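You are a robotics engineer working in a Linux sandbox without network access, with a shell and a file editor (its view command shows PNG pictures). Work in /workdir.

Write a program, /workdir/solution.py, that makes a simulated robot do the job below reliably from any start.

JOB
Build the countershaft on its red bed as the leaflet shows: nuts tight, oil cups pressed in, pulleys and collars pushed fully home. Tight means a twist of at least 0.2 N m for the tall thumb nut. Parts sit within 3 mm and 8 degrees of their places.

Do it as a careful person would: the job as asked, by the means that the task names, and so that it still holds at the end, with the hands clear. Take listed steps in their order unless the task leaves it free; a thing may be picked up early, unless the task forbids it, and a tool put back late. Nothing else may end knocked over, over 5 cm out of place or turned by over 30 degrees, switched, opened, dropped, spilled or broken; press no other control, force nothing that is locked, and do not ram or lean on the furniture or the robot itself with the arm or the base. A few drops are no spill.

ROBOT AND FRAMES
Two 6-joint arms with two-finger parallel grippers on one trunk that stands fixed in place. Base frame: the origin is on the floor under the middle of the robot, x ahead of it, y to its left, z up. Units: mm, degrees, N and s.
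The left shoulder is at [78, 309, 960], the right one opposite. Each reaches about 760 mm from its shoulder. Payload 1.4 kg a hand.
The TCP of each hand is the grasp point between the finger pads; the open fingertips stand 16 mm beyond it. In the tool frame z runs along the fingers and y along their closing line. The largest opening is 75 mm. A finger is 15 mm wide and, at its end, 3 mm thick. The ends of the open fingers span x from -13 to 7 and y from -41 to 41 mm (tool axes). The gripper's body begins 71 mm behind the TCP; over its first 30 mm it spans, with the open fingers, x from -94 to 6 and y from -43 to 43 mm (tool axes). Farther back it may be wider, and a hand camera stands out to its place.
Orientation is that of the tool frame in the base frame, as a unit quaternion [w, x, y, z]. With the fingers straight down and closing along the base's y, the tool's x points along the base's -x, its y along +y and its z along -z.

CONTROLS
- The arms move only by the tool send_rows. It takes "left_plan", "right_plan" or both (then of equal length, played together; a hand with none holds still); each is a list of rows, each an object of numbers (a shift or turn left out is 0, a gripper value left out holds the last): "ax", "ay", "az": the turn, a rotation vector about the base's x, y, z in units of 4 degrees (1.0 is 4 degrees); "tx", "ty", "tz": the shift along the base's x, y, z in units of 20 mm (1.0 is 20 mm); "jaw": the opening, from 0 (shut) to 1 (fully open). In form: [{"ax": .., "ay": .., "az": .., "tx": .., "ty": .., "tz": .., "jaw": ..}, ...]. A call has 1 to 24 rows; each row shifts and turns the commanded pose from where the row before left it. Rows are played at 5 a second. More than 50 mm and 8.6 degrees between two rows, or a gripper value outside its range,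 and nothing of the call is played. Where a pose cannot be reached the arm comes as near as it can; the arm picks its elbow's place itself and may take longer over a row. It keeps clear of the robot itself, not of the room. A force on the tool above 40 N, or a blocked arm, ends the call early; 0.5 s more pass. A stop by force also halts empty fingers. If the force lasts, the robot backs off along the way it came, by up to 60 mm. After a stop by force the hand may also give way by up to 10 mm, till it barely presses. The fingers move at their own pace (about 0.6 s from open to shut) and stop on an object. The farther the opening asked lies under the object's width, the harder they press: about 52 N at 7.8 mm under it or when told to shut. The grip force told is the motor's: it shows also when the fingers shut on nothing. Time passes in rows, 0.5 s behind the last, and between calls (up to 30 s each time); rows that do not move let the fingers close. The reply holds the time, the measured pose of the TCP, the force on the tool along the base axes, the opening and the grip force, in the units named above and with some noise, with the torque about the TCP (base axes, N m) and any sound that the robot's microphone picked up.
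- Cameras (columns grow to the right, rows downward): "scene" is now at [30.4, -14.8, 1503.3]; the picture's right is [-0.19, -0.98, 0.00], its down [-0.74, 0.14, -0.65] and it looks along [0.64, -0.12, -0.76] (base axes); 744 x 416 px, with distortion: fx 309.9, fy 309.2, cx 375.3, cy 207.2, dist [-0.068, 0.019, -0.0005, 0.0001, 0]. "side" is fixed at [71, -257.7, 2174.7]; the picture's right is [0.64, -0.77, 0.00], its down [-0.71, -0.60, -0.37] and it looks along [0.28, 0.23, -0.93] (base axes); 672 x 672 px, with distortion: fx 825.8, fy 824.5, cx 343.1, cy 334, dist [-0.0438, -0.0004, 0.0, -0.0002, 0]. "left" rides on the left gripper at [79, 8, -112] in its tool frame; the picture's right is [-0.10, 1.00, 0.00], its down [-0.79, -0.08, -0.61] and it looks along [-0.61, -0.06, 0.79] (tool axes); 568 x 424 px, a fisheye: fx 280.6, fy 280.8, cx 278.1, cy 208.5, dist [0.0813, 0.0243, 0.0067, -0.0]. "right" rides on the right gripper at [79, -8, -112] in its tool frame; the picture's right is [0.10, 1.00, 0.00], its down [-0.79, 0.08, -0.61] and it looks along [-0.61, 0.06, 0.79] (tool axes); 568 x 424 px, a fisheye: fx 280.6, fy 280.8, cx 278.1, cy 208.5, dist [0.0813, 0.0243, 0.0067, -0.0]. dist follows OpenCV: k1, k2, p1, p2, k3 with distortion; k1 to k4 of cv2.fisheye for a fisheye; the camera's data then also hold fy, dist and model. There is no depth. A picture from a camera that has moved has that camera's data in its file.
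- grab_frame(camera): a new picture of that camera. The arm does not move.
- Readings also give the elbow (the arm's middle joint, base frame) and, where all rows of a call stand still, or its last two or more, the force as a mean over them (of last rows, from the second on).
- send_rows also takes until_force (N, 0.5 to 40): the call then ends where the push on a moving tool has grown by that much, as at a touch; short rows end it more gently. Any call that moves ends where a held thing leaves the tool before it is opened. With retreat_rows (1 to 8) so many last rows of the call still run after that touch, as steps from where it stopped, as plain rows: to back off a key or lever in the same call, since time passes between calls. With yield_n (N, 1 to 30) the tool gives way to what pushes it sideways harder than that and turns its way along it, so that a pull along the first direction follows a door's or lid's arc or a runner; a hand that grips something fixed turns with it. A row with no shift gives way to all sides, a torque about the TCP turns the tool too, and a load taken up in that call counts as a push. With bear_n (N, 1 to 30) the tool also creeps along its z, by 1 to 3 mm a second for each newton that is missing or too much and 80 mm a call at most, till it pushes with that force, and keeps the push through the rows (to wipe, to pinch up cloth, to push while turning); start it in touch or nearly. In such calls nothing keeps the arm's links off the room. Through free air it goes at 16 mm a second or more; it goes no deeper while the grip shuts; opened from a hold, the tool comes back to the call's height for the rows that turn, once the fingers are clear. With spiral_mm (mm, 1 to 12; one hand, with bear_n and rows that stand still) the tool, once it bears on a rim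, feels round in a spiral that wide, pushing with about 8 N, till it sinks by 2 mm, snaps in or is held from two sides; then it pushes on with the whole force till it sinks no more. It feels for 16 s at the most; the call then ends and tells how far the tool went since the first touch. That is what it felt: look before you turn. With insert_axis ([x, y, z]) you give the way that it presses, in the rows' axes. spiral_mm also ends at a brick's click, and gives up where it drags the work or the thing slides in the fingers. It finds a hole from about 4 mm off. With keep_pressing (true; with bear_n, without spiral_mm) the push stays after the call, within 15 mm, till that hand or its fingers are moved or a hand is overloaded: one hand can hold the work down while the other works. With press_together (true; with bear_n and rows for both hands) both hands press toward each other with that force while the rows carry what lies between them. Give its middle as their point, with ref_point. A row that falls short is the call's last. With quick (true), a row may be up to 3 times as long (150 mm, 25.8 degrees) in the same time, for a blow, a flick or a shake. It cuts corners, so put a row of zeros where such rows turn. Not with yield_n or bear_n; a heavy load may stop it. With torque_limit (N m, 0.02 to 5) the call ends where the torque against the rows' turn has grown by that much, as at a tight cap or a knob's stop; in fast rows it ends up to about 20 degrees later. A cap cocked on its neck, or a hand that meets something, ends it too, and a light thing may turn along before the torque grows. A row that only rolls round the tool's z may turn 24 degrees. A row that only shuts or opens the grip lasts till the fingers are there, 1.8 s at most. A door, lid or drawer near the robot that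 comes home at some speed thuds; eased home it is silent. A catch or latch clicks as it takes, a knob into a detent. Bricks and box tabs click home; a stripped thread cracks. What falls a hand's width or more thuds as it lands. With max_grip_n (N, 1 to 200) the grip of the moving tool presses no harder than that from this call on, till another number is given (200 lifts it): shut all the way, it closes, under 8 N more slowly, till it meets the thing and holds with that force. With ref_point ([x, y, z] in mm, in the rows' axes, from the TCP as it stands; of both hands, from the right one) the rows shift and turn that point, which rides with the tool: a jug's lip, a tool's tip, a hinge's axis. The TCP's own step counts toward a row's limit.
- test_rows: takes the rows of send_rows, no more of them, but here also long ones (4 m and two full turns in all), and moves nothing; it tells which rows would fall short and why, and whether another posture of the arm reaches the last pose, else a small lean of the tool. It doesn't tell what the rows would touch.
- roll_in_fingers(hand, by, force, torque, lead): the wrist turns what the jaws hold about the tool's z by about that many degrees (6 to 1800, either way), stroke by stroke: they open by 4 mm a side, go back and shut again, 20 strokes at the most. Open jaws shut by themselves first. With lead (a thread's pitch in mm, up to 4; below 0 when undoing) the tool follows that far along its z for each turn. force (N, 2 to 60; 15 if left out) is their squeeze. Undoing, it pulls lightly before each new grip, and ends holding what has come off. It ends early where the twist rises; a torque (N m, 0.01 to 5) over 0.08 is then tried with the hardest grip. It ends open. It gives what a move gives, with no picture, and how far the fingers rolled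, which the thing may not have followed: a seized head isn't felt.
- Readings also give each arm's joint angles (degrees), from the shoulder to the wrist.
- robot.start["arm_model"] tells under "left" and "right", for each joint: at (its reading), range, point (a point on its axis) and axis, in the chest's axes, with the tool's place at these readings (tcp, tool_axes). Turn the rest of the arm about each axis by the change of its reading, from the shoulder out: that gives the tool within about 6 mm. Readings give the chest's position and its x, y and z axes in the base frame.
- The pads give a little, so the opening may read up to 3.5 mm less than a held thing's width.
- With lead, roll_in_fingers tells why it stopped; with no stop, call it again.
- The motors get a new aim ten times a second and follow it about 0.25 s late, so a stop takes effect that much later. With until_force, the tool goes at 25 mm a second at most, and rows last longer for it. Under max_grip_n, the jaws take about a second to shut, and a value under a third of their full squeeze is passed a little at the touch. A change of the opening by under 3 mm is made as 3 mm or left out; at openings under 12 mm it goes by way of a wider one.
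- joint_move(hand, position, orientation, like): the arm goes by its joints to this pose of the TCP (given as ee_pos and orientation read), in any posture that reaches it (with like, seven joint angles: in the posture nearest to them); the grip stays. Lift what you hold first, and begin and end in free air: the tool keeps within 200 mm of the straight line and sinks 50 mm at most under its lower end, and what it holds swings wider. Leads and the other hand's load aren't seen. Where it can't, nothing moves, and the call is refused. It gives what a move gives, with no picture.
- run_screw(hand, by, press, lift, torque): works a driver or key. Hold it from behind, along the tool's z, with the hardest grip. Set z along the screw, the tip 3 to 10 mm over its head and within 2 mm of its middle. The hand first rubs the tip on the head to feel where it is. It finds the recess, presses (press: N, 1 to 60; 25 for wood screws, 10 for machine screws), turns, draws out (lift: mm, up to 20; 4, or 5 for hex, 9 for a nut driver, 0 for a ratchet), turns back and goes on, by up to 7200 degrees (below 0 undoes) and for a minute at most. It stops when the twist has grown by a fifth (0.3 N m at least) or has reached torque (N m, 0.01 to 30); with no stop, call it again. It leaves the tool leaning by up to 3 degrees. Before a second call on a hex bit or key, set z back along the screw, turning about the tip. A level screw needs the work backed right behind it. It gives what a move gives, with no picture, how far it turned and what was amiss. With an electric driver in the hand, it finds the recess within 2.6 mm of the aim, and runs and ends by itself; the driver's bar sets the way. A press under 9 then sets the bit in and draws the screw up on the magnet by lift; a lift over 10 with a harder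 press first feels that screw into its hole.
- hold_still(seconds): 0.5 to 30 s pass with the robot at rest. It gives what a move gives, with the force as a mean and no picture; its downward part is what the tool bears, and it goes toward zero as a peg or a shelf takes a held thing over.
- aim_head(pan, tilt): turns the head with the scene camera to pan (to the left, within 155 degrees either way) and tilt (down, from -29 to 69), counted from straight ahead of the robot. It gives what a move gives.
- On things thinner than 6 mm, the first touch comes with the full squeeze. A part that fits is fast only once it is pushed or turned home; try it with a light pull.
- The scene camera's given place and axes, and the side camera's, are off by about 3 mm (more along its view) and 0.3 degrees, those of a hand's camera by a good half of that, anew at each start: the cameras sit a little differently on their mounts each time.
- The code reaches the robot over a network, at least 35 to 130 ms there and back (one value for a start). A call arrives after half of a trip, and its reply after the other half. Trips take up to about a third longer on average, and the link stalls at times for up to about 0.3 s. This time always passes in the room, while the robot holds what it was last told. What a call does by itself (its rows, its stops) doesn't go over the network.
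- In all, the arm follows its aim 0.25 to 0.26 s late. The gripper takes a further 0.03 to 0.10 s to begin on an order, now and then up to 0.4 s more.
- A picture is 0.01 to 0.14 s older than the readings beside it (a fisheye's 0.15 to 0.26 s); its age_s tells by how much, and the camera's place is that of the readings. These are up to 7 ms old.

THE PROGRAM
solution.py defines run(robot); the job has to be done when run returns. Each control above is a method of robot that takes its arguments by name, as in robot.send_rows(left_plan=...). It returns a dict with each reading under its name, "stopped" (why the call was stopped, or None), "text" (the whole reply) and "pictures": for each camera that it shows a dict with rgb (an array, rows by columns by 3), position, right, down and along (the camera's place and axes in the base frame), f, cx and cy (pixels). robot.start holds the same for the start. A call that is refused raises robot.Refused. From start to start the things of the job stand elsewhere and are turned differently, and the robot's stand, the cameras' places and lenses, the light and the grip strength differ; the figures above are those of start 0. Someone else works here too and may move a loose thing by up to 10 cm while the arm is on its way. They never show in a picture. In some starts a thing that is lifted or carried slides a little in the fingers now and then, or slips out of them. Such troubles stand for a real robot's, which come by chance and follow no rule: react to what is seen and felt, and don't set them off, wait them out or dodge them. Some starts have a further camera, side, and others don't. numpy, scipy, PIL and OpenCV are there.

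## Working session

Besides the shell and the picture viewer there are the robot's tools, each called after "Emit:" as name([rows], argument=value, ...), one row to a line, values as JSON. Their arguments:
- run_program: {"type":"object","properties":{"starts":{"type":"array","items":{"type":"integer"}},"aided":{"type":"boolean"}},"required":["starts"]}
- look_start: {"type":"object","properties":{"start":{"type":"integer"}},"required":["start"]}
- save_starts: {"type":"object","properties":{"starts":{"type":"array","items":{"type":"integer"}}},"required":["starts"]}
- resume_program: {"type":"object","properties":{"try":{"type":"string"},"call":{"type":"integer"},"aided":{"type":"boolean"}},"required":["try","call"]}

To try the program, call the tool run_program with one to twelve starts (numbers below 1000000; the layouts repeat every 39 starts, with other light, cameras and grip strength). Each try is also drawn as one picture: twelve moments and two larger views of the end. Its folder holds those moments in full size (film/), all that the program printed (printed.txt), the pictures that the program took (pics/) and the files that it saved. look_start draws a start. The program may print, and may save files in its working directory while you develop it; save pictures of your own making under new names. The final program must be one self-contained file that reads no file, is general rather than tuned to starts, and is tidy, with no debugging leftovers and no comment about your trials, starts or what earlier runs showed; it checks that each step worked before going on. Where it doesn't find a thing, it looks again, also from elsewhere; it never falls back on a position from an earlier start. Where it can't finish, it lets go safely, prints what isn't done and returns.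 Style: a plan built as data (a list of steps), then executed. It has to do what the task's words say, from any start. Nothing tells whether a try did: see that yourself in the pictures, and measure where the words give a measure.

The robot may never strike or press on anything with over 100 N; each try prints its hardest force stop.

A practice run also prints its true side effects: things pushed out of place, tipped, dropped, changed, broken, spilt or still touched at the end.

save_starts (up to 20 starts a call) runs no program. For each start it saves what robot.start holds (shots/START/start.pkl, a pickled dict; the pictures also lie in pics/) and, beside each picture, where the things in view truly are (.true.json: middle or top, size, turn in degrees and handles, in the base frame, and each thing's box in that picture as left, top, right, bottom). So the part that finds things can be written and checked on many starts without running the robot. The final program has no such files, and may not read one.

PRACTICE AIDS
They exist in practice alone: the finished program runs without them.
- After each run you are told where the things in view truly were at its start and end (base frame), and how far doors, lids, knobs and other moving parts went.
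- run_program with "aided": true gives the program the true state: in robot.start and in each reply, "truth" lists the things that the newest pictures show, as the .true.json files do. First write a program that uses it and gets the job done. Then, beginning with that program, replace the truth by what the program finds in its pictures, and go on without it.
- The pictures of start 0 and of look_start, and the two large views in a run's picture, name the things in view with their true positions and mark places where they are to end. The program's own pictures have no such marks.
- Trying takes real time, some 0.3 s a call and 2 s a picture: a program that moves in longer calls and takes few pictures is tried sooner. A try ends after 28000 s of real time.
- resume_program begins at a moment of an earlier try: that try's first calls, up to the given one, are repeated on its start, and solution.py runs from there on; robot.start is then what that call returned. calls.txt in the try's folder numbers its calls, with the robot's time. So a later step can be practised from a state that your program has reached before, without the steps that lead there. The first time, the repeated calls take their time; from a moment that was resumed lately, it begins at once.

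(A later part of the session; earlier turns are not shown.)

```bash
cd /workdir; grep -h -E "twist|nut at|sweep|gauge nut" runs/028*/log.txt | cut -c1-120 | head -70; grep -h "left the tool" -B2 -A2 runs/02[89]*/log.txt | cut -c1-260 | head -24; grep -h gauge runs/02[89]*/log.txt | awk '{k=$2" "$3; if ($3 ~ /^0/) {k=$2; v=$3} else v=$4; a[k]=a[k]" "v} END{for (k in a) print k, a[k]}'
```

```text
  sweep 53.0 6.0 -102.0
  nut at 5.20 0.56 [ 1.6 -0.4  2.2 -0.4 -0.5  0.2]
  nut at 3.37 0.64 [ 1.4  0.6  0.2 -0.1 -0.1  0.1]
  nut at 1.45 0.62 [ 0.8 -0.2  1.5 -0.1 -0.4 -0.2]
  nut at 0.71 0.6 [ 0.9 -0.3  1.8 -0.2 -0.5 -0.1]
   twist [0.0, 0.04, 0.07] 59.6 [ 2.   0.8  3.9  0.2 -0.8  0.6]
   twist [0.04, 0.2, 0.07] 59.5 [ 2.2 -0.5  4.1  0.  -0.8  0.1]
   twist [0.05, 0.01, 0.06] 60.0 [ 2.6 -0.9  3.8 -0.1 -0.7  0.2]
   twist [0.06, -0.14, 0.04] 60.4 [ 2.8 -1.4  3.8 -0.2 -0.9  0.1]
   twist [0.09, -0.03, 0.05] 60.1 [ 2.5 -2.1  3.2 -0.3 -0.9 -0.3]
   twist [0.02, 0.06, 0.08] 59.9 [ 1.7 -2.8  2.7 -0.5 -0.8 -0.4]
   twist [-0.05, 0.08, -0.04] 60.1 [ 1.5 -3.   2.7 -0.4 -0.6 -0.3]
   twist [-0.06, 0.08, 0.07] 59.8 [ 0.8 -3.6  2.5 -0.5 -0.6 -0.1]
   twist [-0.03, -0.08, -0.01] 60.2 [-0.3 -3.9  2.2 -0.5 -0.4 -0.4]
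   twist [0.0, -0.18, 0.02] 60.2 [-1.  -4.   2.2 -0.4 -0.2 -0.4]
  nut at 0.35 0.6 [ 1.4 -0.4  1.3 -0.4 -0.2 -0.1]
   twist [0.12, 0.19, 0.02] 59.9 [ 1.7  0.7  2.8  0.1 -0.6 -0.1]
   twist [0.14, 0.17, 0.01] 60.3 [ 2.   0.3  2.3  0.1 -0.7 -0.1]
   twist [-0.04, 0.14, 0.04] 59.8 [ 2.4 -0.8  2.3 -0.  -0.7 -0.1]
   twist [0.15, 0.14, 0.03] 59.4 [ 2.4 -1.4  2.4 -0.1 -0.8  0.1]
   twist [0.13, -0.01, 0.05] 60.1 [ 2.2 -2.3  2.2 -0.3 -0.9 -0.2]
   twist [-0.01, 0.12, 0.01] 59.7 [ 1.6 -2.5  1.5 -0.4 -0.7 -0.1]
   twist [-0.07, -0.08, -0.04] 60.1 [ 1.4 -3.2  1.3 -0.3 -0.5 -0.6]
   twist [-0.11, 0.03, 0.0] 59.5 [ 0.9 -3.5  1.2 -0.3 -0.4 -0.4]
   twist [0.02, -0.08, 0.01] 60.1 [ 0.2 -3.8  1.3 -0.2 -0.2 -0.5]
   twist [-0.09, -0.12, 0.0] 59.9 [-0.9 -4.   1.  -0.2 -0.2 -0.6]
  nut at -0.00 0.6 [ 1.1 -0.9  1.4 -0.5 -0.2 -0.2]
   twist [0.02, 0.03, 0.0] 59.8 [ 1.6  0.6  3.3  0.3 -0.6  0.2]
   twist [0.11, 0.11, 0.02] 59.4 [ 2.  -0.   3.3  0.1 -0.6  0.2]
   twist [0.03, 0.09, 0.02] 60.4 [ 2.3 -0.7  3.1 -0.  -0.6  0.2]
   twist [0.09, 0.08, 0.01] 60.1 [ 2.4 -1.5  3.2 -0.2 -0.6  0.2]
   twist [0.04, -0.01, -0.01] 60.3 [ 2.3 -2.   3.  -0.3 -0.7 -0.2]
   twist [-0.01, -0.02, 0.07] 59.8 [ 1.4 -2.8  2.3 -0.5 -0.7  0.2]
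   twist [0.01, -0.07, 0.1] 60.3 [ 1.1 -2.9  2.3 -0.5 -0.3  0.4]
   twist [0.17, 0.16, 0.27] 60.1 [ 0.1 -2.9  1.9 -0.1  0.1  1.2]
   twist [0.08, 0.09, 0.24] 59.8 [-0.6 -3.2  1.9  0.   0.3  1.2]
   twist [-0.03, 0.08, 0.07] 60.1 [-1.1 -2.9  2.  -0.2  0.3  0.1]
  nut at -0.27 0.57 [ 0.9 -1.   2.9 -0.2 -0.7 -0.2]
   twist [-0.04, -0.06, 0.21] 59.3 [ 1.5  0.4  3.5  0.  -0.9  1.5]
   twist [0.14, 0.07, 0.17] 60.0 [ 3.2  0.2  3.1 -0.2 -1.2  0.7]
   twist [0.18, 0.15, 0.31] 60.1 [ 3.8 -0.9  3.4 -0.6 -1.2  1.2]
  gauge nut 0.77 [-0.09  0.19 -0.4   0.29 -0.09 -0.  ]
  sweep 41.0 6.0 -114.0
  nut at 5.14 0.72 [ 0.8 -0.9 -0.9 -0.3 -0.1 -0.1]
  nut at 3.15 0.75 [ 0.7  0.1 -0.2 -0.1 -0.1  0.1]
  nut at 1.07 0.76 [ 1.2  0.   0.6 -0.2  0.  -0.1]
  nut at 0.73 0.75 [ 0.   0.4 -0.2 -0.2 -0.3 -0.1]
   twist [-0.1, 0.1, 0.06] 60.0 [ 1.4  0.7  2.1 -0.1 -0.6  0.2]
   twist [-0.04, -0.16, 0.02] 60.4 [ 1.6 -0.2  2.2 -0.3 -0.5  0.6]
   twist [-0.17, -0.07, 0.0] 60.0 [ 1.9 -0.3  1.9 -0.3 -0.4  0.6]
   twist [-0.03, -0.06, 0.05] 60.2 [ 1.8 -0.7  1.4 -0.5 -0.4  0.2]
   twist [-0.13, -0.07, 0.04] 59.4 [ 1.7 -1.3  1.7 -0.6 -0.4  0.1]
   twist [-0.07, 0.07, 0.01] 59.9 [ 1.  -1.7  1.1 -0.6 -0.2  0.4]
   twist [-0.04, 0.22, 0.03] 60.2 [ 0.6 -2.3  1.1 -0.8 -0.1 -0.1]
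   twist [-0.11, -0.11, 0.06] 59.9 [ 0.1 -2.6  0.8 -0.7 -0.2 -0.1]
   twist [-0.04, 0.03, 0.02] 59.7 [-0.4 -3.   0.9 -0.8 -0.1 -0.2]
   twist [-0.13, 0.14, 0.07] 60.2 [-1.  -2.8  1.1 -0.5 -0.1  0.1]
   twist [-0.08, -0.1, 0.02] 60.0 [-1.4 -2.9  1.1 -0.5  0.1 -0.6]
  nut at 0.29 0.71 [ 0.2  0.   0.   0.1 -0.1 -0.1]
   twist [0.09, -0.1, 0.08] 60.6 [ 1.2  0.2  1.4  0.2 -0.3  0.3]
   twist [-0.04, 0.07, 0.02] 60.5 [ 1.4 -0.2  1.2  0.1 -0.3  0.1]
   twist [0.03, -0.07, 0.01] 60.0 [ 1.6 -0.5  1.1 -0.  -0.3 -0. ]
   twist [0.06, 0.1, 0.01] 60.4 [ 1.6 -1.2  1.  -0.2 -0.4  0.2]
   twist [0.13, 0.07, 0.05] 60.1 [ 1.1 -1.7  1.  -0.3 -0.2 -0. ]
   twist [-0.09, 0.12, 0.03] 59.9 [ 0.6 -2.  -0.  -0.4 -0.4  0.2]
   twist [-0.07, 0.13, 0.01] 60.4 [ 0.1 -2.2  0.3 -0.3 -0.2 -0. ]
   twist [-0.06, 0.11, 0.04] 60.2 [ 0.  -2.4  0.2 -0.2  0.   0.1]
   twist [-0.03, 0.17, 0.04] 60.2 [-0.4 -3.1  0.1 -0.5 -0.   0.5]
   twist [0.07, -0.03, 0.15] 59.5 [ 0.  -4.1  0.5 -0.   0.5  0.6]
   twist [0.04, 0.11, 0.2] 60.6 [-1.3 -4.9  0.4 -0.3  0.5  1. ]
  look 23 c63 l m0.70 d [0.1 0.  0.2 0.  0.1 0. ] p 1.0
  opening 23.5 53.5 hold off [-0.1  0.1  0.7 -0.1  0.2  0.4]
   ! send_rows ['stopped in row 6 (left hand): the held thing left the tool; the commanded pose is now the measured one']
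TROUBLE shaft the left arm was stopped: stopped in row 6 (left hand): the held thing left the tool; the commanded pose is now the measured one
CHECKPOINT trouble call 64 clock 98.6
  T countershaft bed [ 0. -0. 46.] 0.0 0
--
  look 91 c494 r m0.63 d [ 0.1  0.2  0.   0.  -0.  -0. ] p 1.0
  opening 23.6 60.2 hold off [ 0.5  0.3  0.2 -0.7 -1.1 -0.2]
   ! send_rows ['stopped in row 6 (right hand): the held thing left the tool; the commanded pose is now the measured one']
TROUBLE right rear nut the right arm was stopped: stopped in row 6 (right hand): the held thing left the tool; the commanded pose is now the measured one
CHECKPOINT trouble call 495 clock 968.1
  T countershaft bed [ 0.  0. 46.] 0.0 0
--
  look 21 c65 r m0.68 d [-0.1 -0.6  0.4  0.  -0.   0. ] p -1.0 held 0.72 [ 1.1  0.2 -1.4 -0.1  0.3  0.2]
      tilts [(84, 797, 4), (-156, 796, 0)]
   ! send_rows ['stopped in row 5 (right hand): the held thing left the tool; the commanded pose is now the measured one']
TROUBLE right lower shell the right arm was stopped: stopped in row 5 (right hand): the held thing left the tool; the commanded pose is now the measured one
CHECKPOINT trouble call 66 clock 95.7 real 131
  T countershaft bed [ 0.  0. 46.] 0.0 0
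cap  0.72 0.76 0.77 0.75 0.77
nut  0.77 0.78
shaft  0.74 0.72 0.73 0.65
upper shell  0.79 0.79 0.82 0.73 0.77 0.74
lower shell  0.78 0.72 0.82 0.7 0.75 0.81 0.81 0.78 0.75 0.8 0.76
```

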